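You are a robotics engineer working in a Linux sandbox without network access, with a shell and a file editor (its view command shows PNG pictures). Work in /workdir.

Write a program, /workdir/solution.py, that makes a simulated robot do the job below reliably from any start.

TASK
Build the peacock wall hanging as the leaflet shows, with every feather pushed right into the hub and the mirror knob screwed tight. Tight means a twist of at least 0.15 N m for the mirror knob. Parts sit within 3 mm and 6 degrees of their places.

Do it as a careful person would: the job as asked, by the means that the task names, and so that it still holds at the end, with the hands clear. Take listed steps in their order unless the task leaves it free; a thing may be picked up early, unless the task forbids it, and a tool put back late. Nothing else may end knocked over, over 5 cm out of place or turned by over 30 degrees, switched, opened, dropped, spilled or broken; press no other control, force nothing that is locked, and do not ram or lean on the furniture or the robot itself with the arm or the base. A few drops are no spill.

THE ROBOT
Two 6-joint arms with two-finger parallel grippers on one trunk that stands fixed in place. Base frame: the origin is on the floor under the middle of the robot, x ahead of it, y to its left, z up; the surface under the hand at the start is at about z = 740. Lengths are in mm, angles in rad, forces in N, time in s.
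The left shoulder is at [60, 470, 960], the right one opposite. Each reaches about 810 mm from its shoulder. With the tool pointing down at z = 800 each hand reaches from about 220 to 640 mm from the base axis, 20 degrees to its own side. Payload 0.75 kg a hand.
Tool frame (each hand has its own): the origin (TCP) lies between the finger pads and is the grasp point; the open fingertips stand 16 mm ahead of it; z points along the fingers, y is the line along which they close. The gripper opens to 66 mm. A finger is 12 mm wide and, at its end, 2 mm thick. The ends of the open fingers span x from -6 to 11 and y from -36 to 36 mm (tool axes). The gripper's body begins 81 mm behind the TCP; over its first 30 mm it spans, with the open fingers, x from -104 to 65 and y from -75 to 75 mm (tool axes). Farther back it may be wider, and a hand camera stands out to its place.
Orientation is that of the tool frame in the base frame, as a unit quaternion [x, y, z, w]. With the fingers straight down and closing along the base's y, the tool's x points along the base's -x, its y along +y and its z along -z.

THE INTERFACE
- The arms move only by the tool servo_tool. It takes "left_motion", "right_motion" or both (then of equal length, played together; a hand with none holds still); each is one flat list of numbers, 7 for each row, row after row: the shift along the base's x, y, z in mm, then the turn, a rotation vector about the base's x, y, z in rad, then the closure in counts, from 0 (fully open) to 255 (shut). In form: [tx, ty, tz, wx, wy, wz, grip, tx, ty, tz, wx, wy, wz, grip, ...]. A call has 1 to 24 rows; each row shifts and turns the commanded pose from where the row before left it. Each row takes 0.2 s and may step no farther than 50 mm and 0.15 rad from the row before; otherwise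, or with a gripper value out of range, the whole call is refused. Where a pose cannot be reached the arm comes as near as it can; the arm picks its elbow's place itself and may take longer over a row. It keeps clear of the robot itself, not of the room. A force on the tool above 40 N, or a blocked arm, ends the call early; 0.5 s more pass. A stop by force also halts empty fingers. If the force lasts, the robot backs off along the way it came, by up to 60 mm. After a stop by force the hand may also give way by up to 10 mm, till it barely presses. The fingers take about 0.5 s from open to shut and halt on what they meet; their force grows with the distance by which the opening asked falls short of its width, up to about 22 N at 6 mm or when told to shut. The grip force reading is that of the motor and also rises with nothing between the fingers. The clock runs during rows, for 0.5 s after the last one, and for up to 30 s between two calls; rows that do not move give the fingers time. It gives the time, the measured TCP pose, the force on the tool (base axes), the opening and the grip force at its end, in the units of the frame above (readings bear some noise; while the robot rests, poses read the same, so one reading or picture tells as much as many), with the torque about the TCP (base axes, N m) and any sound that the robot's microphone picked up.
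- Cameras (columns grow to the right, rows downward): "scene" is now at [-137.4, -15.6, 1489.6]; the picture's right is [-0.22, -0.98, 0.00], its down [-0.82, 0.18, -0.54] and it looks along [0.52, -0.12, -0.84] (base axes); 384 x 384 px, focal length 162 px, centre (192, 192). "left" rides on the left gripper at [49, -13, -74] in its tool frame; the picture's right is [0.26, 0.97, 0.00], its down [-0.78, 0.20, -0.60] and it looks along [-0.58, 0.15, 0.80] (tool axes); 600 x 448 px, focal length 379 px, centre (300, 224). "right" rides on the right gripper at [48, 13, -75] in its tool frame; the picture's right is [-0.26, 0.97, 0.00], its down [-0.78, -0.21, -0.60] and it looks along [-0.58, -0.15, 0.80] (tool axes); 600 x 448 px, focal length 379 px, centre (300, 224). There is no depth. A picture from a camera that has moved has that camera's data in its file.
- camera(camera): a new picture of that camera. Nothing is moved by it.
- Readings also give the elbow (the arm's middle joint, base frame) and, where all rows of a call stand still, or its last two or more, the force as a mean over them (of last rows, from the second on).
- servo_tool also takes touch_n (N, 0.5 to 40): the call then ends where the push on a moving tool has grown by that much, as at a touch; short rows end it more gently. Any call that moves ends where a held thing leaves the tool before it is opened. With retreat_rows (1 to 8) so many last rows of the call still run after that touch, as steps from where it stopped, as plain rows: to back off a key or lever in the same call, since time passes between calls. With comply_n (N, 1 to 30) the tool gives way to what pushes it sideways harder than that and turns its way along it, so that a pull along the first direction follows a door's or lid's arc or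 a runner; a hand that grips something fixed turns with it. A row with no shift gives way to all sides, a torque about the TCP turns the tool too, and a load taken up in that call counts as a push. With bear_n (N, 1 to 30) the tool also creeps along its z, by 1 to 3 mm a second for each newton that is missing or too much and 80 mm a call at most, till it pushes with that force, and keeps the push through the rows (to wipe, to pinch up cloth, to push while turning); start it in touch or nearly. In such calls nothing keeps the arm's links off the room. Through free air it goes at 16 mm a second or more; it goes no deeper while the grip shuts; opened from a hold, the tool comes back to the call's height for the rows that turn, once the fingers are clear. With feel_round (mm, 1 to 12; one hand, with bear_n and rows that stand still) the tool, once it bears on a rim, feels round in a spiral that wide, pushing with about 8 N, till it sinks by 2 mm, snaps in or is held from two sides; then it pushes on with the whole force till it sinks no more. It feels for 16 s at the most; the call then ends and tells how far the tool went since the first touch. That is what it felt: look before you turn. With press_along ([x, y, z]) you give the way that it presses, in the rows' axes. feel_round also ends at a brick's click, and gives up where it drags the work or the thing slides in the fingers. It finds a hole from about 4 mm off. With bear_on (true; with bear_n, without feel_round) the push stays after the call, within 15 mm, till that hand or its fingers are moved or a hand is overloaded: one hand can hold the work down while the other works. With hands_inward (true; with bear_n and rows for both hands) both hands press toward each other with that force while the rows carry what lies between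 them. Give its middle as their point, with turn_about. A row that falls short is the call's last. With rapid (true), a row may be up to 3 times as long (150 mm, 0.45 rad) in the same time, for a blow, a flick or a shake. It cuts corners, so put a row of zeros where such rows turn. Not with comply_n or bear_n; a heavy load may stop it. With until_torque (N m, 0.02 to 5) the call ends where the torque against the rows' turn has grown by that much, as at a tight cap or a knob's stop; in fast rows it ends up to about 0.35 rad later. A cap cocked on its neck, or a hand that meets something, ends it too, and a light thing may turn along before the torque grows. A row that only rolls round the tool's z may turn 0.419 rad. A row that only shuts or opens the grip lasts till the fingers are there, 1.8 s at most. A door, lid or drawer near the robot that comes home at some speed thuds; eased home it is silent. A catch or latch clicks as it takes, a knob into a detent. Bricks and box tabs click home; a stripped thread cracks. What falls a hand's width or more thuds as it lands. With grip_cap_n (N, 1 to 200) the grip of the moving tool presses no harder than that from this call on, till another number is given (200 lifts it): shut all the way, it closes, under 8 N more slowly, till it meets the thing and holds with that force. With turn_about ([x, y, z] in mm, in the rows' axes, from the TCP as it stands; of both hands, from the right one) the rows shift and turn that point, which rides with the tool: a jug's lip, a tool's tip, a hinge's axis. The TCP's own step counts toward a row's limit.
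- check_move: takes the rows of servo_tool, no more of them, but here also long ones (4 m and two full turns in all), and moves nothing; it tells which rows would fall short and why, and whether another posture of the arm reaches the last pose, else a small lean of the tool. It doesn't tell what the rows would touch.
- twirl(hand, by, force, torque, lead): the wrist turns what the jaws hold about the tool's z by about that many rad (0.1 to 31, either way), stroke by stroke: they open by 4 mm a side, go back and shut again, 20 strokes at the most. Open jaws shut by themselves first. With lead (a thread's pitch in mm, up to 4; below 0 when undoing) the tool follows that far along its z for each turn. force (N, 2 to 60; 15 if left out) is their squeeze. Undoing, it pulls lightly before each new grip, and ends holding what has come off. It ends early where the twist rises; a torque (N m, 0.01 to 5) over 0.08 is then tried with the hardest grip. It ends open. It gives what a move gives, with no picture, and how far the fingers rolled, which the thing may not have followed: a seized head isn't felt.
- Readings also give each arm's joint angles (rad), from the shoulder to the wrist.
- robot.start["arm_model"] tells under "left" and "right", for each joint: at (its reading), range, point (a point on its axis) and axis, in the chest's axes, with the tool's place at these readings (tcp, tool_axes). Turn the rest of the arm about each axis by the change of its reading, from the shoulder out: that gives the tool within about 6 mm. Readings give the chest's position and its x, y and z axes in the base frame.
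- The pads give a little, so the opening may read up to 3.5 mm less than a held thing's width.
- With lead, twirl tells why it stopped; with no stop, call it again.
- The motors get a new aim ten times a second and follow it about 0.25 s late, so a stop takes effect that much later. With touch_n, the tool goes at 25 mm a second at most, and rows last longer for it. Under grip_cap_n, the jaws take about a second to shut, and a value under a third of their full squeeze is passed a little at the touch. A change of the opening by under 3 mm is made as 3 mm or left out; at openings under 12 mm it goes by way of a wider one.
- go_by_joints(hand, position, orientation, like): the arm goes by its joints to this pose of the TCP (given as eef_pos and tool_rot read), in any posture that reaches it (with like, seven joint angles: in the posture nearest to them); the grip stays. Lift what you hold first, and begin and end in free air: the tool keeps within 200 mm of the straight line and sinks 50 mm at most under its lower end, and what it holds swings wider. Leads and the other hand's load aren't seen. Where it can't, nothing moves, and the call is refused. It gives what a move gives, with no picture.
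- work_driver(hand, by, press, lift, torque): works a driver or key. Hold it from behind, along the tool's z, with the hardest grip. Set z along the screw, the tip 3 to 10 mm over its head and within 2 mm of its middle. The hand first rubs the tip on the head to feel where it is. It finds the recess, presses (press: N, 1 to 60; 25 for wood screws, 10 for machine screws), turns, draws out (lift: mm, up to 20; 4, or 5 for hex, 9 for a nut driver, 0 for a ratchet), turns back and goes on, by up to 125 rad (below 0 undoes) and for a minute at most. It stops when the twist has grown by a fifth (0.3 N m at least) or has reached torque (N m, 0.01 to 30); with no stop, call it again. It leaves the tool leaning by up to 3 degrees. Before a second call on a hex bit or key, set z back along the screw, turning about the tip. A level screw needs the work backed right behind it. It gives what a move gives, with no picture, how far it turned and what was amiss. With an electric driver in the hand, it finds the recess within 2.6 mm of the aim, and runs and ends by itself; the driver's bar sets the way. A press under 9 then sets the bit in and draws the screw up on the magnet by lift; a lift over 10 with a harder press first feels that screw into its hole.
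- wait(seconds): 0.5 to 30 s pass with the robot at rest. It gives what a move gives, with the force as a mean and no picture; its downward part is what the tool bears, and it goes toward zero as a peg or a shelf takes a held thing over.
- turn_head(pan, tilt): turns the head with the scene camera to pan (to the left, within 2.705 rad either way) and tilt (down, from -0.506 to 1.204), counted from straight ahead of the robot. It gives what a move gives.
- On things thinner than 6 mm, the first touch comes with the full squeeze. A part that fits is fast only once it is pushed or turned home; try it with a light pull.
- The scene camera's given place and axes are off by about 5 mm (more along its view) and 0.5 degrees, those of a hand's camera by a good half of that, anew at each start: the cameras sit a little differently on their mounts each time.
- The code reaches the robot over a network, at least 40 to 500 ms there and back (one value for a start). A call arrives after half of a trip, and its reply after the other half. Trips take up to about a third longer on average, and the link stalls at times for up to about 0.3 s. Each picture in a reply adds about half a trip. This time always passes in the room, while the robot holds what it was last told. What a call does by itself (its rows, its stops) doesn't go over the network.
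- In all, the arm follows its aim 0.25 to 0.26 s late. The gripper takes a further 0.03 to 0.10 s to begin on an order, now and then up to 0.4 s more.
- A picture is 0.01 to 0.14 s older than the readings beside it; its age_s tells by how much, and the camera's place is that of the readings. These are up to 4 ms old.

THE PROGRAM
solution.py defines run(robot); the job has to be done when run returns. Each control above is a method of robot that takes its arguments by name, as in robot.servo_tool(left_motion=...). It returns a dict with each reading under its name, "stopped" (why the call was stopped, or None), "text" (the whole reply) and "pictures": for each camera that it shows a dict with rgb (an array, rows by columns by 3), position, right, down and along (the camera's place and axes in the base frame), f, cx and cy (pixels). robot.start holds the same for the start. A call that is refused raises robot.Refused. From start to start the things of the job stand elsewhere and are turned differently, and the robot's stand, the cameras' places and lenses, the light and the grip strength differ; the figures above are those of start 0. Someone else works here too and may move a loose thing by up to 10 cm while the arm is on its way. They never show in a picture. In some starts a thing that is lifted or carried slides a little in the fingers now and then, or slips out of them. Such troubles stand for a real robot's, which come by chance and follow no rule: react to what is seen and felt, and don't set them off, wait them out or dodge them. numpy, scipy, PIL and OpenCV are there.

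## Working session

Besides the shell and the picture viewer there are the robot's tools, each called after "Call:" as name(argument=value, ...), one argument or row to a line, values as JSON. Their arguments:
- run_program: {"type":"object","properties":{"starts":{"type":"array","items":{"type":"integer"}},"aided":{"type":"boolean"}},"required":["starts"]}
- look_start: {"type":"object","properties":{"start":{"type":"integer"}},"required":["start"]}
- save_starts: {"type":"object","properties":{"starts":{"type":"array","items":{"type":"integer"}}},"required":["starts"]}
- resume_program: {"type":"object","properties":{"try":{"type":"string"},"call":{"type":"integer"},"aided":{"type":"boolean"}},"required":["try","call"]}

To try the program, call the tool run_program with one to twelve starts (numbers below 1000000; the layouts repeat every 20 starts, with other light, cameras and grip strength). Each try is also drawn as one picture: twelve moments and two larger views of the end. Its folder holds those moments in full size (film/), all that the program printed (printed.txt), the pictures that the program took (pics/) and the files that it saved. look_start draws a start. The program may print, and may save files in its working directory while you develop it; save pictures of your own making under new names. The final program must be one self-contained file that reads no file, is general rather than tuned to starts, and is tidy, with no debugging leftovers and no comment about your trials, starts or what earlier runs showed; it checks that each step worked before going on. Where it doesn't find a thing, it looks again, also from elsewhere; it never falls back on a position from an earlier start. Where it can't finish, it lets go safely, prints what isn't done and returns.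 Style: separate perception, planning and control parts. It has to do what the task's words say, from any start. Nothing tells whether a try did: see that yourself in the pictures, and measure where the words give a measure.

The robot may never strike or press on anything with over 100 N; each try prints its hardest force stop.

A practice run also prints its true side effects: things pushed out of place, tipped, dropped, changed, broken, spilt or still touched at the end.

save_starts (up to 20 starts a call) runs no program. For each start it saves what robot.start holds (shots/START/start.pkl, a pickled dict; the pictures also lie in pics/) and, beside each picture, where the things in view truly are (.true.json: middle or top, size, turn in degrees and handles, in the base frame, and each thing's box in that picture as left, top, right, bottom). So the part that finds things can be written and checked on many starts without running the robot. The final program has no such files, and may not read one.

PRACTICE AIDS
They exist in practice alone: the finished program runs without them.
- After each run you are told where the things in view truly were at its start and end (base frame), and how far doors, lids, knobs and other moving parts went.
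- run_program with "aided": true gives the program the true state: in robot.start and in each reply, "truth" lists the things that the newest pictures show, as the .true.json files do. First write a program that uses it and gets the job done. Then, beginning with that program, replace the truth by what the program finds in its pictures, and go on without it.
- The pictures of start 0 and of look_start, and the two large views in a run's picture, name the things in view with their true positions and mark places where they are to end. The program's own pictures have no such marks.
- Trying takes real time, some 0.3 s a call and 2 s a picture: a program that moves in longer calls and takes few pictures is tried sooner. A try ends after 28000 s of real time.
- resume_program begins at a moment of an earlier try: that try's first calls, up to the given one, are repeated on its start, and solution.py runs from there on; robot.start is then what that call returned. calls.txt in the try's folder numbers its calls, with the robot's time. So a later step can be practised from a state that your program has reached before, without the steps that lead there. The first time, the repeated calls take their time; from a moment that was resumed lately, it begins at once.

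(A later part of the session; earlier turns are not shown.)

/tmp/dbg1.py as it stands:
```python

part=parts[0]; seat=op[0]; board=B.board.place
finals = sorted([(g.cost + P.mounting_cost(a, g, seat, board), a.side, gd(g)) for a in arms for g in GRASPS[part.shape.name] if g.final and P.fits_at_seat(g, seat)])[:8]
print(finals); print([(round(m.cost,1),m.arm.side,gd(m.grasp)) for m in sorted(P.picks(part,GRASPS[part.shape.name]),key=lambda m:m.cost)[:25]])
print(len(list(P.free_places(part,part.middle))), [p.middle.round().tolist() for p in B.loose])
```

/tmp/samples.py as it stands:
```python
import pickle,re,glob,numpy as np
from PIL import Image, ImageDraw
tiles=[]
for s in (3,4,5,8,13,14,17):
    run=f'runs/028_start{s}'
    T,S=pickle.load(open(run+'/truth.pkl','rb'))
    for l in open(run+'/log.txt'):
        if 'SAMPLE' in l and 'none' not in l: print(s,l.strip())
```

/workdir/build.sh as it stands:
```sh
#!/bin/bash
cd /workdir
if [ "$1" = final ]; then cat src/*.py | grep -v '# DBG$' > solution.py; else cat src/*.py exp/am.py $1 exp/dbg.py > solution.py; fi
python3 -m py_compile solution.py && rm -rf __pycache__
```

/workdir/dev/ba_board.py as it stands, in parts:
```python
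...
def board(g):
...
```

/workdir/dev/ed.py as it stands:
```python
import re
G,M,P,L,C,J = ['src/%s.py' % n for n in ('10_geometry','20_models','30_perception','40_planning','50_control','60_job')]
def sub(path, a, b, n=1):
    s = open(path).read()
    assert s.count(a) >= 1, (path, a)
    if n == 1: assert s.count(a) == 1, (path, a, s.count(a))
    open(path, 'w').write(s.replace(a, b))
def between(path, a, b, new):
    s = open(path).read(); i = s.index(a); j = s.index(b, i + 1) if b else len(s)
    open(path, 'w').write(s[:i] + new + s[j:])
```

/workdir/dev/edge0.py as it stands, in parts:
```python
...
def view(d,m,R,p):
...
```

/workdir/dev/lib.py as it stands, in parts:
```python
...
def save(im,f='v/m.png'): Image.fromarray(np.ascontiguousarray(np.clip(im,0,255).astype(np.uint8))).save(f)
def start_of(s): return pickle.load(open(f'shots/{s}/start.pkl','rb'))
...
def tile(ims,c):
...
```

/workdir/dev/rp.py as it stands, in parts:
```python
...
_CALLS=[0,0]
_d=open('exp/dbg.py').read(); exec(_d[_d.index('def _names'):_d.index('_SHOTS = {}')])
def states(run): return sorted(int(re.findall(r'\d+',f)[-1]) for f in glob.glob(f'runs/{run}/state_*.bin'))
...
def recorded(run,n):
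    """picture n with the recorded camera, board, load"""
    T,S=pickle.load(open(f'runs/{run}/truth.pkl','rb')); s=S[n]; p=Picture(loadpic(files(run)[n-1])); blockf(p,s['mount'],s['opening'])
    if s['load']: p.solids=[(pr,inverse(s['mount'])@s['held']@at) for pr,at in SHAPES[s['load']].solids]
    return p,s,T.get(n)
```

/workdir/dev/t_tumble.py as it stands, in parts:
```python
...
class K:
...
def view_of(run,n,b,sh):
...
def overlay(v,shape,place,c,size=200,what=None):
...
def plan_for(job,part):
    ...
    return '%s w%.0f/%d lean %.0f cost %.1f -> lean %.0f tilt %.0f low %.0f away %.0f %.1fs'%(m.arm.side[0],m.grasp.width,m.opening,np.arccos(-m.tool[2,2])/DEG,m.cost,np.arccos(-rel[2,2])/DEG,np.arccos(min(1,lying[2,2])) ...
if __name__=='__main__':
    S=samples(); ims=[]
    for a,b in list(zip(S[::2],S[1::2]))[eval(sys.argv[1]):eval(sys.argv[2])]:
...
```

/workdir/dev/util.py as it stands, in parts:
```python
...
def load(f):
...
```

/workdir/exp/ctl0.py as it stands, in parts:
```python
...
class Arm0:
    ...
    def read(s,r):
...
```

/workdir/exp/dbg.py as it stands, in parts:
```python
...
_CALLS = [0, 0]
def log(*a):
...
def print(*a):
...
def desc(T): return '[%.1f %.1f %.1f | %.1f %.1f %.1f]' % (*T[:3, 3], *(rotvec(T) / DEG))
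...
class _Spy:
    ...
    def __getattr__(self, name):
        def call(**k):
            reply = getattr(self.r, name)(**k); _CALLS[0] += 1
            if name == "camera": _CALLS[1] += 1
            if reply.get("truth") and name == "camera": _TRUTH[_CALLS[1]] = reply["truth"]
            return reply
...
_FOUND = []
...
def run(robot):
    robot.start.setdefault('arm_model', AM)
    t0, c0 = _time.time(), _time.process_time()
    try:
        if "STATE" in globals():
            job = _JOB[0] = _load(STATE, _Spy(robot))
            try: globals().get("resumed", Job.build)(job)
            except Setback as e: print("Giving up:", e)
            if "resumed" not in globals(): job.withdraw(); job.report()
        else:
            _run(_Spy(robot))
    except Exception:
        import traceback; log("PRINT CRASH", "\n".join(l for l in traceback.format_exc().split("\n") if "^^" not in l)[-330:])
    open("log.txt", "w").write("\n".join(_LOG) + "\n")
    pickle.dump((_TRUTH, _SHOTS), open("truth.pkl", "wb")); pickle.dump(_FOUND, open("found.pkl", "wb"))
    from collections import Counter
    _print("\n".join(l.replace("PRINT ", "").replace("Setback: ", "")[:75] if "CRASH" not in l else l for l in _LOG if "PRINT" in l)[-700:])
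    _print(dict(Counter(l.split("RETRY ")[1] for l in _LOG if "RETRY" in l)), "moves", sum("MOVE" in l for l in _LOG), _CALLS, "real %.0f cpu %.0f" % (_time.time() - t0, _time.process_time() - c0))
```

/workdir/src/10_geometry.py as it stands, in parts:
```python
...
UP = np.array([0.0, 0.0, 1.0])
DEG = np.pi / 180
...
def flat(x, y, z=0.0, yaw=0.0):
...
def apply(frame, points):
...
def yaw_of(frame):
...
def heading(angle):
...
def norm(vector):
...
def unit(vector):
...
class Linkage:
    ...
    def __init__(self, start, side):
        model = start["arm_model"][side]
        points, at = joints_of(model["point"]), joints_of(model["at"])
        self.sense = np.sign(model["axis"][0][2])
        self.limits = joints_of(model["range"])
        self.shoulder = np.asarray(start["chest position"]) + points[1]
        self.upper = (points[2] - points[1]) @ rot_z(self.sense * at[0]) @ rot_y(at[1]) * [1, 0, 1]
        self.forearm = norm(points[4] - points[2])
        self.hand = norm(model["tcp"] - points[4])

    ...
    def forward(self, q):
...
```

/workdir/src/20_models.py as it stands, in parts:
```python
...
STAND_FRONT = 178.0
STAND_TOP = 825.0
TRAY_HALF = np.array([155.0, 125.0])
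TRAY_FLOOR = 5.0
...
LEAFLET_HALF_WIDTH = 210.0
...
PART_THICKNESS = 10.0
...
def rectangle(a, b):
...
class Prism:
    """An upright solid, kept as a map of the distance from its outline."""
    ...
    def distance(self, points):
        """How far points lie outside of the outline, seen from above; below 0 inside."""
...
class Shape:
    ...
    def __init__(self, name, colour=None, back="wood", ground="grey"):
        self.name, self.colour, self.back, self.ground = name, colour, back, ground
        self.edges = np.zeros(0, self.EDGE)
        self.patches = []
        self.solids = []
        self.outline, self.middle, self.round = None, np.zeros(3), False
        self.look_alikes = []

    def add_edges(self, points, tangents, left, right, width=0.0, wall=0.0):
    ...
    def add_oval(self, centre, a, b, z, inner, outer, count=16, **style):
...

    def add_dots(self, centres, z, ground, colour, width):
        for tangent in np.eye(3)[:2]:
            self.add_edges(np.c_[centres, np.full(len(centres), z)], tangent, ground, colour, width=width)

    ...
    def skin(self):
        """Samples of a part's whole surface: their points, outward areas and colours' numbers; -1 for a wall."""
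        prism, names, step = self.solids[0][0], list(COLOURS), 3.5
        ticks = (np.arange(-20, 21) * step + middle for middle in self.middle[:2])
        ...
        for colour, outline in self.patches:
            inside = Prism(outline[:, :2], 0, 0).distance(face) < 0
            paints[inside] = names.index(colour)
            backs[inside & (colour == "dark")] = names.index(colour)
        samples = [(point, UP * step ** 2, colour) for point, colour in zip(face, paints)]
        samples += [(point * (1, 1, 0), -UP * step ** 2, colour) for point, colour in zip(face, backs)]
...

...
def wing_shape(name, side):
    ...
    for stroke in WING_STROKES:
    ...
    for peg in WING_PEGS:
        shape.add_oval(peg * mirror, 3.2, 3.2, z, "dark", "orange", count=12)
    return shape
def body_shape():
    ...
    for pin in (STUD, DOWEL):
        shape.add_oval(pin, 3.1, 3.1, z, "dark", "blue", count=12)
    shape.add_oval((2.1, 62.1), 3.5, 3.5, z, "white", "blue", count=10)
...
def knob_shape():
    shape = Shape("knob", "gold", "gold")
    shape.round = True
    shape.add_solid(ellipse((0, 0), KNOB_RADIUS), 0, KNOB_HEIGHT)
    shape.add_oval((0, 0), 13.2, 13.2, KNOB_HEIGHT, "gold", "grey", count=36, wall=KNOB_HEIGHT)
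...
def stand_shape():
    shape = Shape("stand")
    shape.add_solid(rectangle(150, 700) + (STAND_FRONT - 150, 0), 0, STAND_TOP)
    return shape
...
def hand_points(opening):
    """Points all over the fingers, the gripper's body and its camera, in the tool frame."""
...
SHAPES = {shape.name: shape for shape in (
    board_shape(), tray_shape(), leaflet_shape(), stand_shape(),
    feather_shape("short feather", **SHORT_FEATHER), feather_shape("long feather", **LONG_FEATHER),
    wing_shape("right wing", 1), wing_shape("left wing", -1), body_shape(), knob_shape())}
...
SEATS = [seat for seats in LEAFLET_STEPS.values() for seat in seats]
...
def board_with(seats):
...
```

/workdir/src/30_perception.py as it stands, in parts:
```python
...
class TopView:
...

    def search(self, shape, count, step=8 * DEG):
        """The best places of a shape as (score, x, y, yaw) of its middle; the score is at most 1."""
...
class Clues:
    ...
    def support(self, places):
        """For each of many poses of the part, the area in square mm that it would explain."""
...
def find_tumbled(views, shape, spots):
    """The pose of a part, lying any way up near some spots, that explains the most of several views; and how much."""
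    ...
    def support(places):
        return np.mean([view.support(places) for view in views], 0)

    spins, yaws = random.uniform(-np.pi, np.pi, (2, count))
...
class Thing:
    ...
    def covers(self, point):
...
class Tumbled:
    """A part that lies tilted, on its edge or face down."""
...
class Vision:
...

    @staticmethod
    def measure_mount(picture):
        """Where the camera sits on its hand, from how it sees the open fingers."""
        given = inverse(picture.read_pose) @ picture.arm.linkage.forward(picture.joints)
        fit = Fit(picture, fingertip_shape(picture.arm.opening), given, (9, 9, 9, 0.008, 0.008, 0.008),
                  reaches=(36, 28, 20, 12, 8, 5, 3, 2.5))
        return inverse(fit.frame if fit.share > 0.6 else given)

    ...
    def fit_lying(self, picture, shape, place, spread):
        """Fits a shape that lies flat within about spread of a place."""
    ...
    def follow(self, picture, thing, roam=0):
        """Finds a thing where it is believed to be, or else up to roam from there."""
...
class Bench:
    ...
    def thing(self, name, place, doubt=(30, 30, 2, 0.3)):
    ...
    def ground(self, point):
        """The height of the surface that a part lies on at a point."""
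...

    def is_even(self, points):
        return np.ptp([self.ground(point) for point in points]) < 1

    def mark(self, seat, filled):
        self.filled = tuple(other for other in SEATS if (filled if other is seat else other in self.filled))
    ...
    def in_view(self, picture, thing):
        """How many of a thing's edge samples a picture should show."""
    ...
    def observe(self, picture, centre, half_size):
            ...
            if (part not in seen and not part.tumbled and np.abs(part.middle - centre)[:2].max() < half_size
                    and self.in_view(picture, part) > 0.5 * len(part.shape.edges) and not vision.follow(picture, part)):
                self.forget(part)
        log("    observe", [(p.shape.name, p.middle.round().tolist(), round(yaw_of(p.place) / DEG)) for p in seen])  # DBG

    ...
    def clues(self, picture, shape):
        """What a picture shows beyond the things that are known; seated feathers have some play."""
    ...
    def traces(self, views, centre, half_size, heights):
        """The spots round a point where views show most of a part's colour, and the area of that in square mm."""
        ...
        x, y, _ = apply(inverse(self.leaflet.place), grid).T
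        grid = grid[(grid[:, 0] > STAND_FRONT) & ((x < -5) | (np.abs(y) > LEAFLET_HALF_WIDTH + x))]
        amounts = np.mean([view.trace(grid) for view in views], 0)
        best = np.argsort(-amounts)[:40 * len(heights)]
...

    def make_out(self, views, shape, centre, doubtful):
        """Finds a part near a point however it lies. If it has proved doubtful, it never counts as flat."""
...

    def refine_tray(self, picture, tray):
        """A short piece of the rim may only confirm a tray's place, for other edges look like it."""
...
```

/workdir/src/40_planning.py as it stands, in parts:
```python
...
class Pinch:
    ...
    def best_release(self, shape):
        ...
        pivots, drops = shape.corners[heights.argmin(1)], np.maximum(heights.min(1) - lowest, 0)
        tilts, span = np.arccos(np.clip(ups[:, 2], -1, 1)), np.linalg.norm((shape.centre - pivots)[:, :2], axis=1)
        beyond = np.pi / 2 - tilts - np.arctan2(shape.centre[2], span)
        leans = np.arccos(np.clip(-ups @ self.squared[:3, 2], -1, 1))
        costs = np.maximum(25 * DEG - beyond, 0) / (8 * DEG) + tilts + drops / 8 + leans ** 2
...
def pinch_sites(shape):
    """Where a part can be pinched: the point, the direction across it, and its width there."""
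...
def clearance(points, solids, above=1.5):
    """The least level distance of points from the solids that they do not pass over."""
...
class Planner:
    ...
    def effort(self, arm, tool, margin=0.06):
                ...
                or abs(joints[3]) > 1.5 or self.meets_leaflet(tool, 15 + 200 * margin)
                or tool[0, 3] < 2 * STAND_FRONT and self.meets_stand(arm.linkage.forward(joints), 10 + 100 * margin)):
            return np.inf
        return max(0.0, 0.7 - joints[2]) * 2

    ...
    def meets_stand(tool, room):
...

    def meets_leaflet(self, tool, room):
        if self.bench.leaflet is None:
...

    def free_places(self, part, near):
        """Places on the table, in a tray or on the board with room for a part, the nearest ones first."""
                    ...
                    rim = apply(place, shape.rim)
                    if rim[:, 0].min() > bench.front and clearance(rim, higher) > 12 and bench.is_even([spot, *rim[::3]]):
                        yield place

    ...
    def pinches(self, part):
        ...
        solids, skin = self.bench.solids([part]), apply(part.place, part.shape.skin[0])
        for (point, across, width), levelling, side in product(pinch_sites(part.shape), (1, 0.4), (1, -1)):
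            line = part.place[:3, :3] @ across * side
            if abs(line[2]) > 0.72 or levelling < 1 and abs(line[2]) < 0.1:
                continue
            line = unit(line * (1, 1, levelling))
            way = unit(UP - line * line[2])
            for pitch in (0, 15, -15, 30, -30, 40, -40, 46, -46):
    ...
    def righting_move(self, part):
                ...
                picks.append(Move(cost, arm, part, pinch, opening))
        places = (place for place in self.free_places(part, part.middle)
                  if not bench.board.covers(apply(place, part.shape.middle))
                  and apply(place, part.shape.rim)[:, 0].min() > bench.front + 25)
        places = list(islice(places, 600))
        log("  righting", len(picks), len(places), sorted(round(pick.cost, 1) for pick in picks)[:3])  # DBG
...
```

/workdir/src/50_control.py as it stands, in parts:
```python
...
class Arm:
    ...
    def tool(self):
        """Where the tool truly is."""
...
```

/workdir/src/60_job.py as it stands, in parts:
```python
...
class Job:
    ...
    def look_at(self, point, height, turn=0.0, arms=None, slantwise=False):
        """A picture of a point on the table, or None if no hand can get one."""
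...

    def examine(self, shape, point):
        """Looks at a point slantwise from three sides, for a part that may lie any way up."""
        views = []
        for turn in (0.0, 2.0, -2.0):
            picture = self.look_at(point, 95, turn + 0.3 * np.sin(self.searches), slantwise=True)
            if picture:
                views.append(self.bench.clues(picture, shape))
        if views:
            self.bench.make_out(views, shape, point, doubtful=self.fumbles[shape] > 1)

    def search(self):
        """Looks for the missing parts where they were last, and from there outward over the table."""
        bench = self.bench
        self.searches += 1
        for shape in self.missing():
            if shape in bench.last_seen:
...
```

View /workdir/v/m.png

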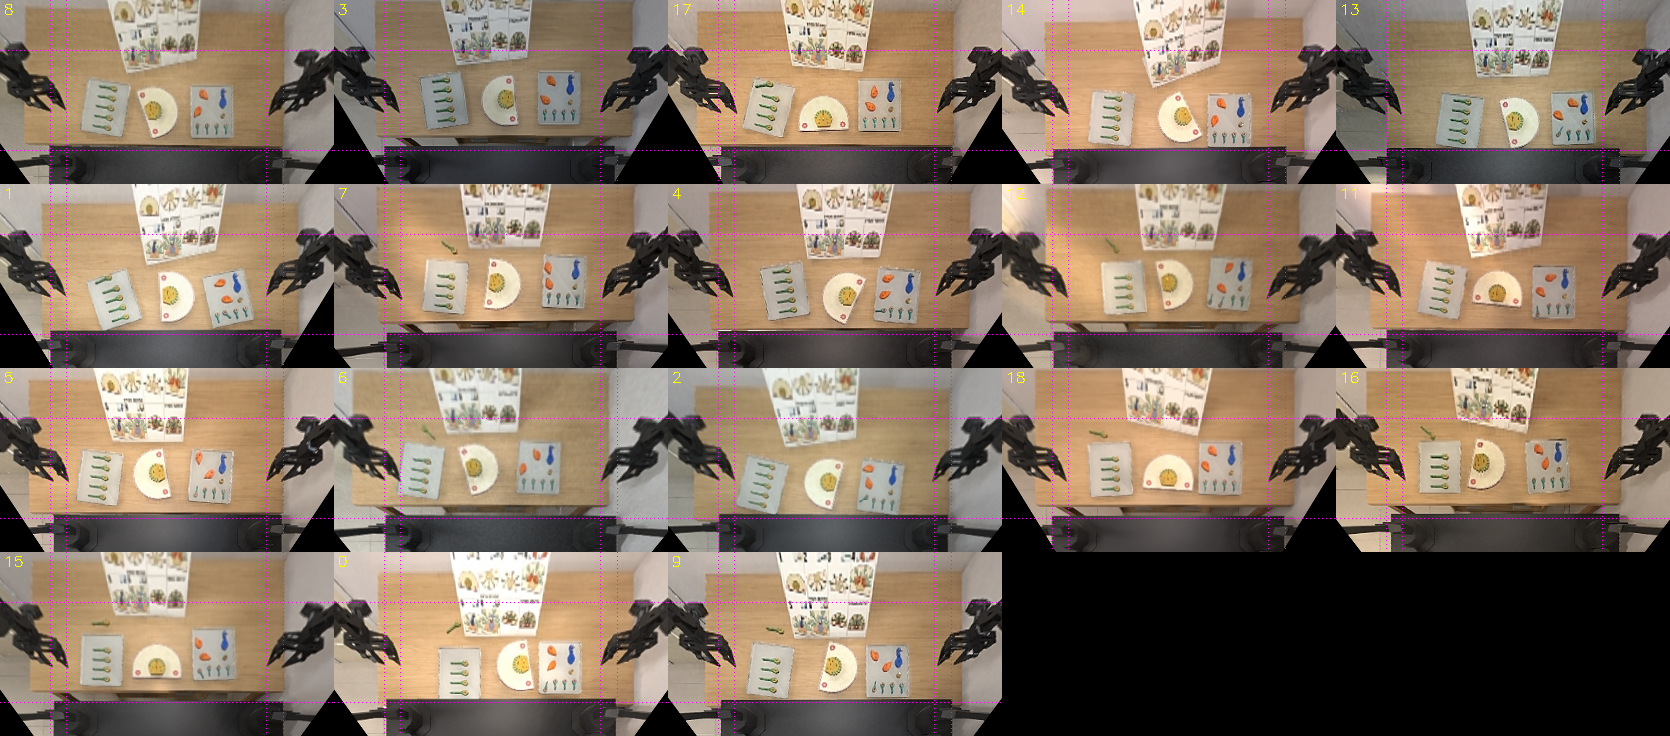

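```bash
cd /workdir && cat > dev/t_found.py <<'EOF'
# python3 dev/t_found.py RUN:n,n,.. [RUN:..] [redo|plan] : overlays of examined poses (n = last picture number)
exec(open('dev/t_tumble.py').read().split("if __name__=='__main__':\n    S=")[0])
class V: pass
def bench_of(run,s):
    S=start_of(int(run.split('start')[1])%20); r=V(); r.start=S; S.setdefault('arm_model',start_of(0)['arm_model']); job=Job(r); b=job.bench
    b.filled=tuple(SEATS[i] for i in s['filled']); b.board=K(board_with(b.filled),s['board'])
    b.loose=[K(SHAPES[a],p) if p[2,2]>.99999 else Tumbled(SHAPES[a],p) for a,p in s['loose']]
    b.trays=[K(SHAPES['tray'],p) for p in s['trays']]; b.leaflet=K(SHAPES['leaflet'],s['leaflet']); b.fixtures=[b.leaflet,K(SHAPES['stand'],np.eye(4))]
    b.front=min(apply(t.place,t.shape.rim)[:,0].min() for t in b.trays); return job
def cases(args):
    for a in args:
        if ':' not in a: continue
        run,ns=a.split(':'); F=pickle.load(open(f'runs/{run}/found.pkl','rb')); T,S=pickle.load(open(f'runs/{run}/truth.pkl','rb'))
        for f in F:
            if (ns=='all' and f[5]>100) or str(f[0]) in ns.split(','): yield run,S,T,f
if __name__=='__main__':
    ims=[]
    for run,S,T,(n,k,name,centre,place,area) in cases(sys.argv[1:]):
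        sh=SHAPES[name]; job=bench_of(run,S[n]); views=[view_of(run,m,job.bench,sh) for m in range(n-k+1,n+1)]; old=place
        if 'redo' in sys.argv or 'plan' in sys.argv:
            job.bench.make_out(views,sh,centre,True); place,area=_FOUND[-1][4:]
        c=apply(place,sh.centre); tr=[np.array(t['centre']) for m in range(n-k+1,n+1) for t in T.get(m,[]) if name.split()[-1] in t['name'] and 'tray' not in t['name']]
        print(run[9:],n,name[:5],'area %.0f tilt %.0f (%.0f)'%(area,*np.arccos([place[2,2].clip(-1,1),old[2,2].clip(-1,1)])/DEG),min((c-t for t in tr),key=norm,default=c).round(),plan_for(job,job.bench.loose[-1]) if 'plan' in sys.argv and area>100 else '')
        row=[overlay(v,sh,place,c) for v in views]; cv2.putText(row[0],'%s/%d'%(run[9:],n),(3,14),0,.5,(255,255,255),1); ims+=row+[row[0]*0]*(3-k)
    save(tile(ims,9 if len(ims)>18 else 6))
EOF
python3 dev/t_found.py 031_start3:19,22,25,64,332,397 031_start13:76,79,58,51 031_start17:19,22 031_start14:51,72 031_start1:31; grep -h survey runs/031_start{3,14}/log.txt | cut -c1-260;  awk '$1+0>150 && $1+0<182' runs/031_start3/log.txt | grep -E "body|observe" | cut -c1-150 | tail -8
```

```text
3 19 short area 368 tilt 135 (135) [-1.  1.  1.] 
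3 22 short area 250 tilt 140 (140) [-1.  0.  1.] 
3 25 short area 183 tilt 178 (178) [-1.  0.  2.] 
3 64 short area 225 tilt 7 (7) [157. -40.  -5.] 
13 51 short area 34 tilt 3 (3) [ 88. -26.  53.] 
13 58 left  area 616 tilt 166 (166) [-7.  5.  1.] 
13 76 knob area 218 tilt 143 (143) [-7.  2. -0.] 
13 79 knob area 404 tilt 150 (150) [-6.  1. -0.] 
17 19 short area 329 tilt 14 (14) [ 3. -2.  4.] 
17 22 short area 463 tilt 7 (7) [ 2. -1.  2.] 
14 51 short area 196 tilt 169 (169) [-0. -2.  2.] 
14 72 long  area 670 tilt 3 (3) [ 1. -4.  1.] 
1 31 long  area 455 tilt 40 (40) [ 6. -1.  1.] 
   8/003 survey 0.6987947225570679 495.0 15.0 5.0 [(np.float32(0.90315247), '[495.0 340.0 740.0 | 0.0 0.0 8.0]'), (np.float32(0.92765963), '[510.0 -345.0 740.0 | 0.0 0.0 0.0]'), (np.float32(0.926628), '[720.0 55.0 740.0 | 0.0 0.0 6.0]')] 235.0
   8/003 survey 0.7255630493164062 380.0 -40.0 25.0 [(np.float32(0.89901394), '[390.0 340.0 740.0 | 0.0 0.0 -4.0]'), (np.float32(0.67107075), '[380.0 -360.0 740.0 | 0.0 0.0 0.0]'), (np.float32(0.9044242), '[640.0 -105.0 740.0 | 0.0 0.0 20.0]')] 210.0
 173/061       fit body 0.72 62 134 [562.2 -416.4 745.2 | -0.0 0.0 -89.7]
 173/061       fit body 0.54 26 202 [538.4 -413.7 746.9 | 0.1 0.0 80.4]
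 173/061       fit body 0.49 26 198 [542.0 -419.2 742.7 | -0.1 -0.0 95.7]
 173/061       fit body 0.51 13 193 [549.4 -421.8 742.6 | 0.0 0.0 -133.2]
 173/061       fit body 0.44 16 126 [552.4 -411.8 746.2 | 0.0 -0.0 -57.2]
 173/061       fit body 0.44 6 168 [556.4 -412.0 744.3 | 0.0 0.0 80.7]
 173/061     follow body 62 134
 173/061     observe [('short feather', [400.0, -379.0, 755.0], 0), ('knob', [474.0, -417.0, 759.0], 6), ('short feather', [399.0, -323.0, 755.0], 1),
```

View /workdir/v/m.png

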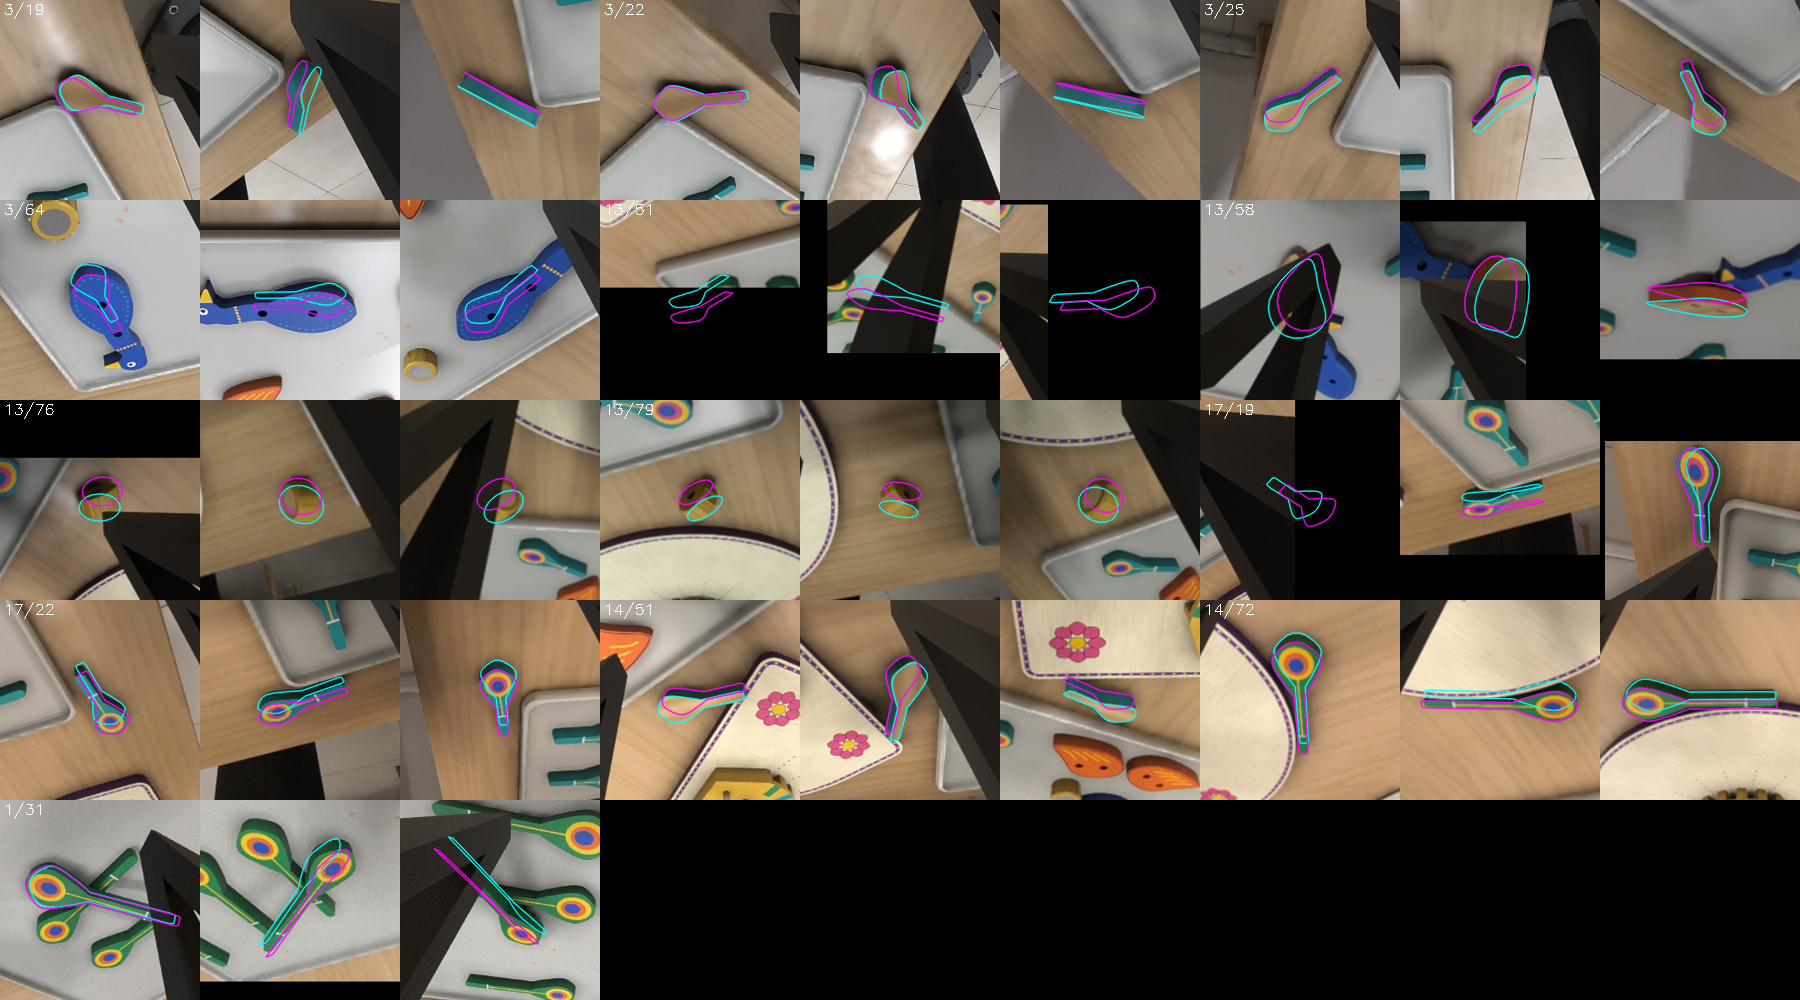

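```bash
cd /workdir && grep -h " down " runs/031_start3/log.txt | sed -n 2,4p;  grep -h " down " runs/031_start17/log.txt | sed -n 2p; cat > /tmp/e.py <<'EOF'
exec(open('dev/ed.py').read())
sub(M,'STAND_TOP = 825.0\n','STAND_HALF_WIDTH = 700.0\nSTAND_TOP = 825.0\n')
sub(M,'rectangle(150, 700)','rectangle(150, STAND_HALF_WIDTH)')
sub(M,'''        self.look_alikes = []
''','''        self.holes, self.look_alikes = [], []
''')
sub(M,'''    def add_dots(self''','''    def add_hole(self, centre, radius):
        self.add_oval(centre, radius, radius, PART_THICKNESS, "dark", self.colour, count=12)
        self.holes.append(centre)

    def add_dots(self''')
sub(M,'''shape.add_oval(peg * mirror, 3.2, 3.2, z, "dark", "orange", count=12)''','''shape.add_hole(peg * mirror, 3.2)''')
sub(M,'''shape.add_oval(pin, 3.1, 3.1, z, "dark", "blue", count=12)''','''shape.add_hole(pin, 3.1)''')
sub(M,'''    shape.round = True
''','''    shape.round, shape.holes = True, [(0, 0)]
''')
sub(M,'''            inside = Prism(outline[:, :2], 0, 0).distance(face) < 0
            paints[inside] = names.index(colour)
            backs[inside & (colour == "dark")] = names.index(colour)
''','''            paints[Prism(outline[:, :2], 0, 0).distance(face) < 0] = names.index(colour)
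        for hole in self.holes:
            backs[np.linalg.norm(face[:, :2] - hole, axis=1) < 3.2] = names.index("dark")
''')
sub(P,'''        return np.mean([view.support(places) for view in views], 0)
''','''        resting = np.exp(-(np.sin(2 * np.arccos(places[:, 2, 2].clip(-1, 1))) / 0.15) ** 2)
        return np.mean([view.support(places) for view in views], 0) * (1 + resting * (0.2 if shape.round else 0.04))
''')
sub(P,'''        grid = grid[(grid[:, 0] > STAND_FRONT) & ((x < -5) | (np.abs(y) > LEAFLET_HALF_WIDTH + x))]
''','''        on_table = (grid[:, 0] > max(STAND_FRONT, self.front - 40)) & (np.abs(grid[:, 1]) < STAND_HALF_WIDTH - 60)
        grid = grid[on_table & ((x < -5) | (np.abs(y) > LEAFLET_HALF_WIDTH + x))]
''')
between(P,'    def make_out(self','    def refine_tray','''    def make_out(self, views, shape, centre):
        """A part that lies near a point in any way, or None."""
        spots, _ = self.traces(views, centre, 105, (5, 11, 17, 23, 30))
        if not len(spots):
            return None
        place, area = find_tumbled(views, shape, spots)
        log("  EXAMINED", shape.name, "area %.0f" % area, "tilt %.0f" % (np.arccos(place[2, 2].clip(-1, 1)) / DEG), desc(place), np.ptp(apply(place, shape.rim)[:, 2]).round(), apply(place, shape.corners)[:, 2].min().round())  # DBG
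        _FOUND.append((_CALLS[1], len(views), shape.name, centre, place, area))  # DBG
        return Tumbled(shape, place) if area > 100 else None

    def settled(self, part):
        """A tumbled part as one that lies flat, if it does."""
        place, rim, level = part.place, apply(part.place, part.shape.rim), self.ground(part.middle)
        if place[2, 2] < 0.99 or np.abs(rim[:, 2] - level).max() > 4.5 or np.ptp(rim[:, 2]) > 5:
            return part
        return self.thing(part.shape.name, flat(*place[:2, 3], level, yaw_of(place)), (4, 4, 1.5, 0.1))

''')
sub(P,'''    def is_even(self, points):
        return np.ptp([self.ground(point) for point in points]) < 1

''','')
sub(P,'''                    and self.in_view(picture, part) > 0.5 * len(part.shape.edges) and not vision.follow(picture, part)):
''','''                    and self.in_view(picture, part) > 0.5 * len(part.shape.edges) and not vision.follow(picture, part)
                    and vision.fit_lying(picture, part.shape, part.place, 4).share < 0.35):
''')
sub(L,'''                    if rim[:, 0].min() > bench.front and clearance(rim, higher) > 12 and bench.is_even([spot, *rim[::3]]):
''','''                    if (rim[:, 0].min() > bench.front + margin and clearance(rim, higher) > 12
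                            and all(abs(bench.ground(point) - level) < 1 for point in rim[::3])):
''')
sub(L,'def free_places(self, part, near):','def free_places(self, part, near, margin=10.0):')
sub(L,'''        places = (place for place in self.free_places(part, part.middle)
                  if not bench.board.covers(apply(place, part.shape.middle))
                  and apply(place, part.shape.rim)[:, 0].min() > bench.front + 25)
''','''        places = (place for place in self.free_places(part, part.middle, 70)
                  if not bench.board.covers(apply(place, part.shape.middle)))
''')
sub(L,'''        tilts, span = np.arccos(np.clip(ups[:, 2], -1, 1)), np.linalg.norm((shape.centre - pivots)[:, :2], axis=1)
        beyond = np.pi / 2 - tilts - np.arctan2(shape.centre[2], span)
''','''        tilts = np.arccos(np.clip(ups[:, 2], -1, 1))
        spans = ((shape.centre - pivots) * ups)[:, :2].sum(1) / np.maximum(np.sin(tilts), 0.01)
        beyond = np.pi / 2 - tilts - np.arctan2(shape.centre[2], np.maximum(spans, 10))
''')
sub(L,'''        for (point, across, width), levelling, side in product(pinch_sites(part.shape), (1, 0.4), (1, -1)):
            line = part.place[:3, :3] @ across * side
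            if abs(line[2]) > 0.72 or levelling < 1 and abs(line[2]) < 0.1:
                continue
            line = unit(line * (1, 1, levelling))
''','''        for (point, across, width), roll, side in product(pinch_sites(part.shape), (0, 10, -10, 22, -22), (1, -1)):
            x, y, z = part.place[:3, :3] @ across * side
            slope = np.arcsin(np.clip(z, -1, 1)) + roll * DEG
            if abs(slope) > 40 * DEG or part.shape.round and roll:
                continue
            line = heading(np.arctan2(y, x)) * np.cos(slope) + UP * np.sin(slope)
''')
sub(L,'''                or tool[0, 3] < 2 * STAND_FRONT and self.meets_stand(arm.linkage.forward(joints), 10 + 100 * margin)):
''','''                or tool[0, 3] < 2 * STAND_FRONT and self.meets_stand(arm.linkage.forward(joints), 10 + 100 * margin)
                or abs(tool[1, 3]) > 400 and self.sticks_out(arm, tool, 5 + 200 * margin)):
''')
sub(L,'''    def meets_leaflet(self''','''    @staticmethod
    def sticks_out(arm, tool, room):
        """Beyond the width of the robot's stand there may be a wall."""
        wrist = tool[1, 3] - tool[1, 2] * arm.linkage.hand
        return max(np.abs(apply(tool, hand_points(48))[:, 1]).max(), abs(wrist) + 50) > STAND_HALF_WIDTH - room

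    def meets_leaflet(self''')
between(J,'    def examine(self','    def search(self','''    def examine(self, shape, point):
        """Looks at a point slantwise from three sides, for a part that may lie any way up."""
        bench, part = self.bench, None
        for _ in range(3):
            pictures = (self.look_at(point, 95, turn + 0.3 * np.sin(self.searches), slantwise=True)
                        for turn in (0.0, 2.0, -2.0))
            views = [bench.clues(picture, shape) for picture in pictures if picture]
            part = bench.make_out(views, shape, point) if views else None
            if part is None or norm((part.middle - point)[:2]) < 30:
                break
            point = part.middle
        if part:
            bench.loose.append(part if self.fumbles[shape] > 1 else bench.settled(part))

''')
sub('dev/t_found.py','''job.bench.make_out(views,sh,centre,True); place,area=_FOUND[-1][4:]''','''part=job.bench.make_out(views,sh,centre); place,area=_FOUND[-1][4:]; job.bench.loose+=[part]*(part is not None)''')
sub('exp/dbg.py','''            reply = getattr(self.r, name)(**k); _CALLS[0] += 1
''','''            if _CALLS[0] > globals().get("MAX_CALLS", 1800): raise KeyboardInterrupt
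            reply = getattr(self.r, name)(**k); _CALLS[0] += 1
''')
sub('exp/dbg.py','''    except Exception:
        import traceback; log(''','''    except KeyboardInterrupt: log("PRINT too many calls")
    except Exception:
        import traceback; log(''')
EOF
python3 /tmp/e.py; python3 dev/t_found.py 031_start1:40,43,46,91,19,22,58,67,100 031_start13:76,79,82,85,33,61 031_start14:31,34,78,51,72,63,87 031_start3:19,332 031_start17:22 plan
```

```text
  52/019   down [4.9 2.5 3.2 | 0.2 -0.5 0.5] 17
  64/022   down [2.0 -1.1 1.1 | -0.2 -0.3 0.2] 42
  78/025   down [0.5 0.8 -1.0 | 0.2 -0.2 0.3] 25
  54/019   down [0.8 -2.2 4.2 | -0.5 -0.3 -0.2] 42
1 19 short area 486 tilt 90 (90) [ 6. -1.  0.] r w10/28 lean 0 cost 1.6 -> lean 43 tilt 48 low 1 away 62 1.8s
1 22 short area 579 tilt 90 (88) [ 5. -1.  0.] r w10/28 lean 15 cost 1.7 -> lean 43 tilt 48 low 1 away 46 1.7s
1 40 knob area 585 tilt 179 (178) [ 5. -1.  0.] r w27/45 lean 30 cost 10.6 -> lean 52 tilt 97 low 1 away 110 1.4s
1 43 knob area 569 tilt 90 (83) [ 6. -1.  0.] r w27/45 lean 17 cost 1.2 -> lean 40 tilt 35 low 1 away 275 1.0s
1 46 knob area 365 tilt 0 (2) [ 5. -1. -0.] r w27/45 lean 0 cost 0.0 -> lean 0 tilt 0 low 1 away 162 1.5s
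1 58 body area 2262 tilt 11 (13) [ 6. -0. -1.] r w16/34 lean 11 cost 0.2 -> lean nan tilt 0 low 1 away 67 2.6s
1 67 short area 491 tilt 12 (11) [ 4. -2. -1.] r w24/36 lean 15 cost 0.7 -> lean 4 tilt 1 low 1 away 33 1.7s
1 91 knob area 545 tilt 90 (84) [ 5. -1. -1.] r w27/45 lean 22 cost 1.2 -> lean 40 tilt 35 low 1 away 287 0.9s
1 100 body area 813 tilt 163 (163) [ 6. -1. -1.] r w16/34 lean 3 cost 8.0 -> lean 80 tilt 89 low 1 away 79 2.4s
13 33 right area 1087 tilt 16 (14) [-7.  2. -0.] r w40/58 lean 8 cost 0.2 -> lean 8 tilt 5 low 1 away 82 1.7s
13 61 left  area 1610 tilt 162 (161) [-5.  1. -0.] r w44/56 lean 34 cost 7.6 -> lean 60 tilt 82 low 1 away 67 1.9s
13 76 knob area 228 tilt 89 (143) [-7.  1. -0.] r w27/45 lean 17 cost 1.2 -> lean 40 tilt 34 low 1 away 257 0.9s
13 79 knob area 445 tilt 179 (150) [-6.  1.  1.] r w27/45 lean 40 cost 10.1 -> lean 56 tilt 84 low 4 away 289 1.8s
13 82 knob area 735 tilt 180 (176) [-5.  2.  0.] r w27/45 lean 40 cost 10.1 -> lean 56 tilt 84 low 4 away 53 1.6s
13 85 knob area 500 tilt 90 (84) [-6.  2. -0.] r w27/45 lean 19 cost 1.2 -> lean 40 tilt 35 low 1 away 156 0.9s
14 31 knob area 490 tilt 180 (177) [ 0. -1.  1.] r w27/45 lean 40 cost 9.8 -> lean 56 tilt 84 low 4 away 68 1.3s
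14 34 knob area 461 tilt 90 (84) [ 0. -2.  1.] r w27/45 lean 15 cost 1.2 -> lean 40 tilt 35 low 1 away 84 0.9s
14 51 short area 196 tilt 169 (169) [-0. -2.  2.] r w24/31 lean 40 cost 9.3 -> lean 40 tilt 91 low 1 away 161 1.6s
14 63 left  area 1596 tilt 163 (164) [ 1. -1.  1.] r w42/49 lean 41 cost 5.8 -> lean 60 tilt 66 low 1 away 31 1.9s
14 72 long  area 745 tilt 3 (3) [ 1. -3.  1.] l w7/14 lean 29 cost 11.6 -> lean 15 tilt 0 low 1 away 54 2.1s
14 78 knob area 360 tilt 90 (84) [ 0. -1.  1.] r w27/45 lean 26 cost 1.2 -> lean 40 tilt 35 low 1 away 97 0.8s
14 87 body area 2042 tilt 27 (23) [ 1. -1.  1.] r w16/34 lean 27 cost 0.2 -> lean 4 tilt 2 low 1 away 83 2.4s
3 19 short area 365 tilt 137 (135) [-1.  2.  2.] r w10/17 lean 37 cost 4.6 -> lean 46 tilt 48 low 1 away 199 1.5s
17 22 short area 451 tilt 1 (7) [ 1. -1.  2.] r w24/42 lean 0 cost 0.4 -> lean 4 tilt 3 low 1 away 200 1.4s<string>:27: RuntimeWarning: invalid value encountered in arccos
```

```bash
cd /workdir && timeout 560 python3 dev/t_plan.py "range(20)" 2>&1 | cut -c1-150 | tail -22; ./build.sh
```

```text
Traceback (most recent call last):
  File "/workdir/dev/t_plan.py", line 14, in <module>
    if n=='board': B.board.put(T)
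                   ~~~~~~~~~~~^^^
TypeError: Thing.put() missing 1 required positional argument: 'doubt'
```

```bash
cd /workdir && sed -i 's/B.board.put(T)/B.board.put(T,(1,1,1,.01))/' dev/t_plan.py && grep -n "put(" dev/t_plan.py | cut -c1-200; timeout 560 python3 dev/t_plan.py "range(20)" 2>&1 | cut -c1-130 | tail -22
```

```text
12:        if 'tray' in t['name']: B.trays[0 if 'long' in t['name'] else 1].put(flat(*t['centre'][:2],740,t['yaw']*DEG+np.pi/2)); continue
14:        if n=='board': B.board.put(T,(1,1,1,.01))
34:            if m.thing is B.board: out.append('D%s%s'%(m.arm.side[0],(m.place-m.thing.place)[:2,3].round().astype(int).tolist())); B.board.put(m.place)
36:            else: out.append('R%s%.0f'%(m.arm.side[0],m.grasp.width)); m.thing.put(m.place)
Traceback (most recent call last):
  File "/workdir/dev/t_plan.py", line 12, in <module>
    if 'tray' in t['name']: B.trays[0 if 'long' in t['name'] else 1].put(flat(*t['centre'][:2],740,t['yaw']*DEG+np.pi/2)); continu
                            ~~~~~~~~~~~~~~~~~~~~~~~~~~~~~~~~~~~~~~~~~~~~^^^^^^^^^^^^^^^^^^^^^^^^^^^^^^^^^^^^^^^^^^^^^^^^^
TypeError: Thing.put() missing 1 required positional argument: 'doubt'
```

```bash
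cd /workdir && sed -i "1a _put=Thing.put; Thing.put=lambda s,p,d=(1,1,1,.01): _put(s,p,d)" dev/t_plan.py; timeout 560 python3 dev/t_plan.py "range(20)" 2>&1 | cut -c1-130 | tail -22
```

```text
0 Dr[-40, 40] r0/0.0 r-0/0.5 r10/1.1 r10/1.1 | l0/0.0 l0/0.0 l0/0.0 Rl30 r10/1.3 Dr[-20, -40] Rl7 r0/0.2 | r0/0.0 r0/0.0 | r-0/0.0
1 Dr[-40, -20] r0/0.0 r0/0.0 r0/0.0 r-0/0.5 | l0/0.0 Rl30 r0/0.0 Rl30 r0/0.0 Rl30 r0/0.0 Rl7 r20/3.1 | r0/0.0 r0/0.0 | r-0/0.0 | r
2 Dl[-20, -30] Dl[-20, -40] r0/0.0 r10/1.7 Rr24 r10/1.2 Rr24 l0/0.0 | l0/0.0 l0/0.0 l10/1.4 l20/3.1 Dl[0, 53] Dl[0, 50] l10/1.2 | 
3 Dr[-50, -20] Dr[-30, -20] Dr[-20, 0] r0/0.0 r0/0.0 r10/1.1 r10/1.1 | l0/0.0 l0/0.0 l0/0.0 l-10/0.5 Rl30 r20/3.6 | r-0/0.0 r0/0.0
4 Dr[-40, 20] r0/0.0 r10/1.1 r10/1.1 Rr24 l0/0.2 | l0/0.0 l0/0.0 l0/0.0 Rl30 r0/0.2 Rl30 r20/3.3 | r0/0.0 r0/0.0 | r0/0.0 | r0/0.0
5 Dl[-40, -20] Dl[-40, -20] r0/0.0 Rr24 l-10/0.5 Rr24 l-10/0.5 Rr24 l-10/0.5 | l0/0.0 l0/0.0 l0/0.0 l0/0.0 l10/1.4 | r-0/0.0 r0/0.
6 Dl[-50, -10] Dl[-40, -20] r-10/0.4 r-10/0.5 Rr24 l10/1.1 Rr24 l0/0.0 | l0/0.0 l0/0.0 l0/0.1 l10/1.1 Rl7 l10/1.3 | Rr40 l0/0.0 Rr
7 Dl[-40, -20] Dl[-40, -20] Dr[-40, -20] r0/0.0 r0/0.0 r0/0.0 r-0/0.5 | l0/0.0 Rl30 r-10/0.4 Rl30 r-10/0.4 Rl30 r-10/0.4 Rl7 r20/3
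8 Dl[-30, -10] Dl[-20, 0] r0/0.0 r0/0.0 r-20/1.9 Rr24 l0/0.3 | l0/0.0 l0/0.2 l10/1.1 l20/3.1 l20/3.1 | r-12/1.8 r-19/2.4 | r-0/1.5
9 Dr[-40, -20] r0/0.0 r0/0.0 r0/0.0 r0/0.0 | l10/1.1 l10/1.1 Rl30 r10/1.3 Rl30 r10/1.3 Rl7 r10/1.9 | r-0/0.0 r0/0.0 | r0/0.0 | r0/
10 Dl[-30, -20] Dl[-40, 40] r0/0.0 r0/0.0 r0/0.0 Rr7 r0/0.1 | l10/1.1 l10/1.1 l10/1.2 l20/3.1 Rl30 r0/0.0 | r-6/0.7 r6/2.3 | r-0/0
11 Dl[-47, 7] Dl[-50, 0] Dl[-40, 20] r0/0.0 r0/0.0 Rr24 l0/0.0 Rr24 l0/0.0 | l0/0.0 l0/0.0 l0/0.0 l10/1.1 l10/1.1 | r0/0.0 r-6/0.5
12 Dr[-40, -13] Dr[-40, -10] Dr[-40, 0] r0/0.0 r0/0.0 r0/0.5 Rr7 r0/0.2 | l0/0.0 Rl30 r0/0.0 Rl30 r0/0.0 Rl30 r0/0.0 Dr[0, 60] Rl3
13 Dr[0, 20] r0/0.0 r0/0.0 r-0/0.5 r0/0.5 | Rl30 r0/0.0 Rl30 r0/0.0 Rl30 r0/0.0 Rl30 r10/1.1 Rl30 r20/3.1 | r0/0.0 r0/0.0 | r-0/0.
14 Dr[-10, 30] Dr[-20, 20] r0/0.0 r0/0.0 Rr24 l0/0.0 Rr24 l0/0.0 | l0/0.0 l0/0.0 l0/0.2 l10/1.1 l10/1.1 | r-0/0.0 r0/0.0 | r0/0.0 
15 Dl[-47, -7] Dl[-50, 10] Dl[-40, -20] r0/0.0 r0/0.0 r20/3.3 Rr24 l0/0.1 | l0/0.0 l0/0.0 l0/0.0 l10/1.1 Rl7 r0/0.0 | r0/0.0 r0/0.
16 Dl[-40, -20] Dl[-40, -20] Dl[-40, -20] r0/0.0 r0/0.0 r0/0.0 Rr24 l10/1.2 | l0/0.0 l0/0.0 l10/1.3 l20/3.1 Rl30 r-10/0.4 | r-12/2
17 Dl[-40, -10] Dl[-40, -20] r0/0.0 r0/0.1 Rr24 l0/0.0 Rr24 l0/0.0 | l0/0.0 l0/0.0 l0/0.0 l10/1.3 Rl7 r-10/0.4 | r0/0.0 r0/0.0 | r
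18 Dr[-40, 13] Dl[-40, 10] Dl[-40, 0] r0/0.0 r0/0.0 r20/3.1 Rr24 l-10/0.4 | l0/0.0 l0/0.0 l10/1.1 l20/3.1 Rl7 r0/0.0 | r0/0.0 r0/0
board [371. -44. 750.] -6 leaflet [665. -35. 740.] 0 front 260.0 [9] [(array([ 584., -255.,  755.]), -162, 0)] 0.0
19 Dr[-40, 7] Dr[-40, 10] Dr[-40, 0] r0/0.0 r10/1.4 r10/1.6 r20/3.1 | l0/0.0 l0/0.0 l0/0.1 l10/1.1 Rl30 r20/3.1 | r0/0.0 STUCK | r
```

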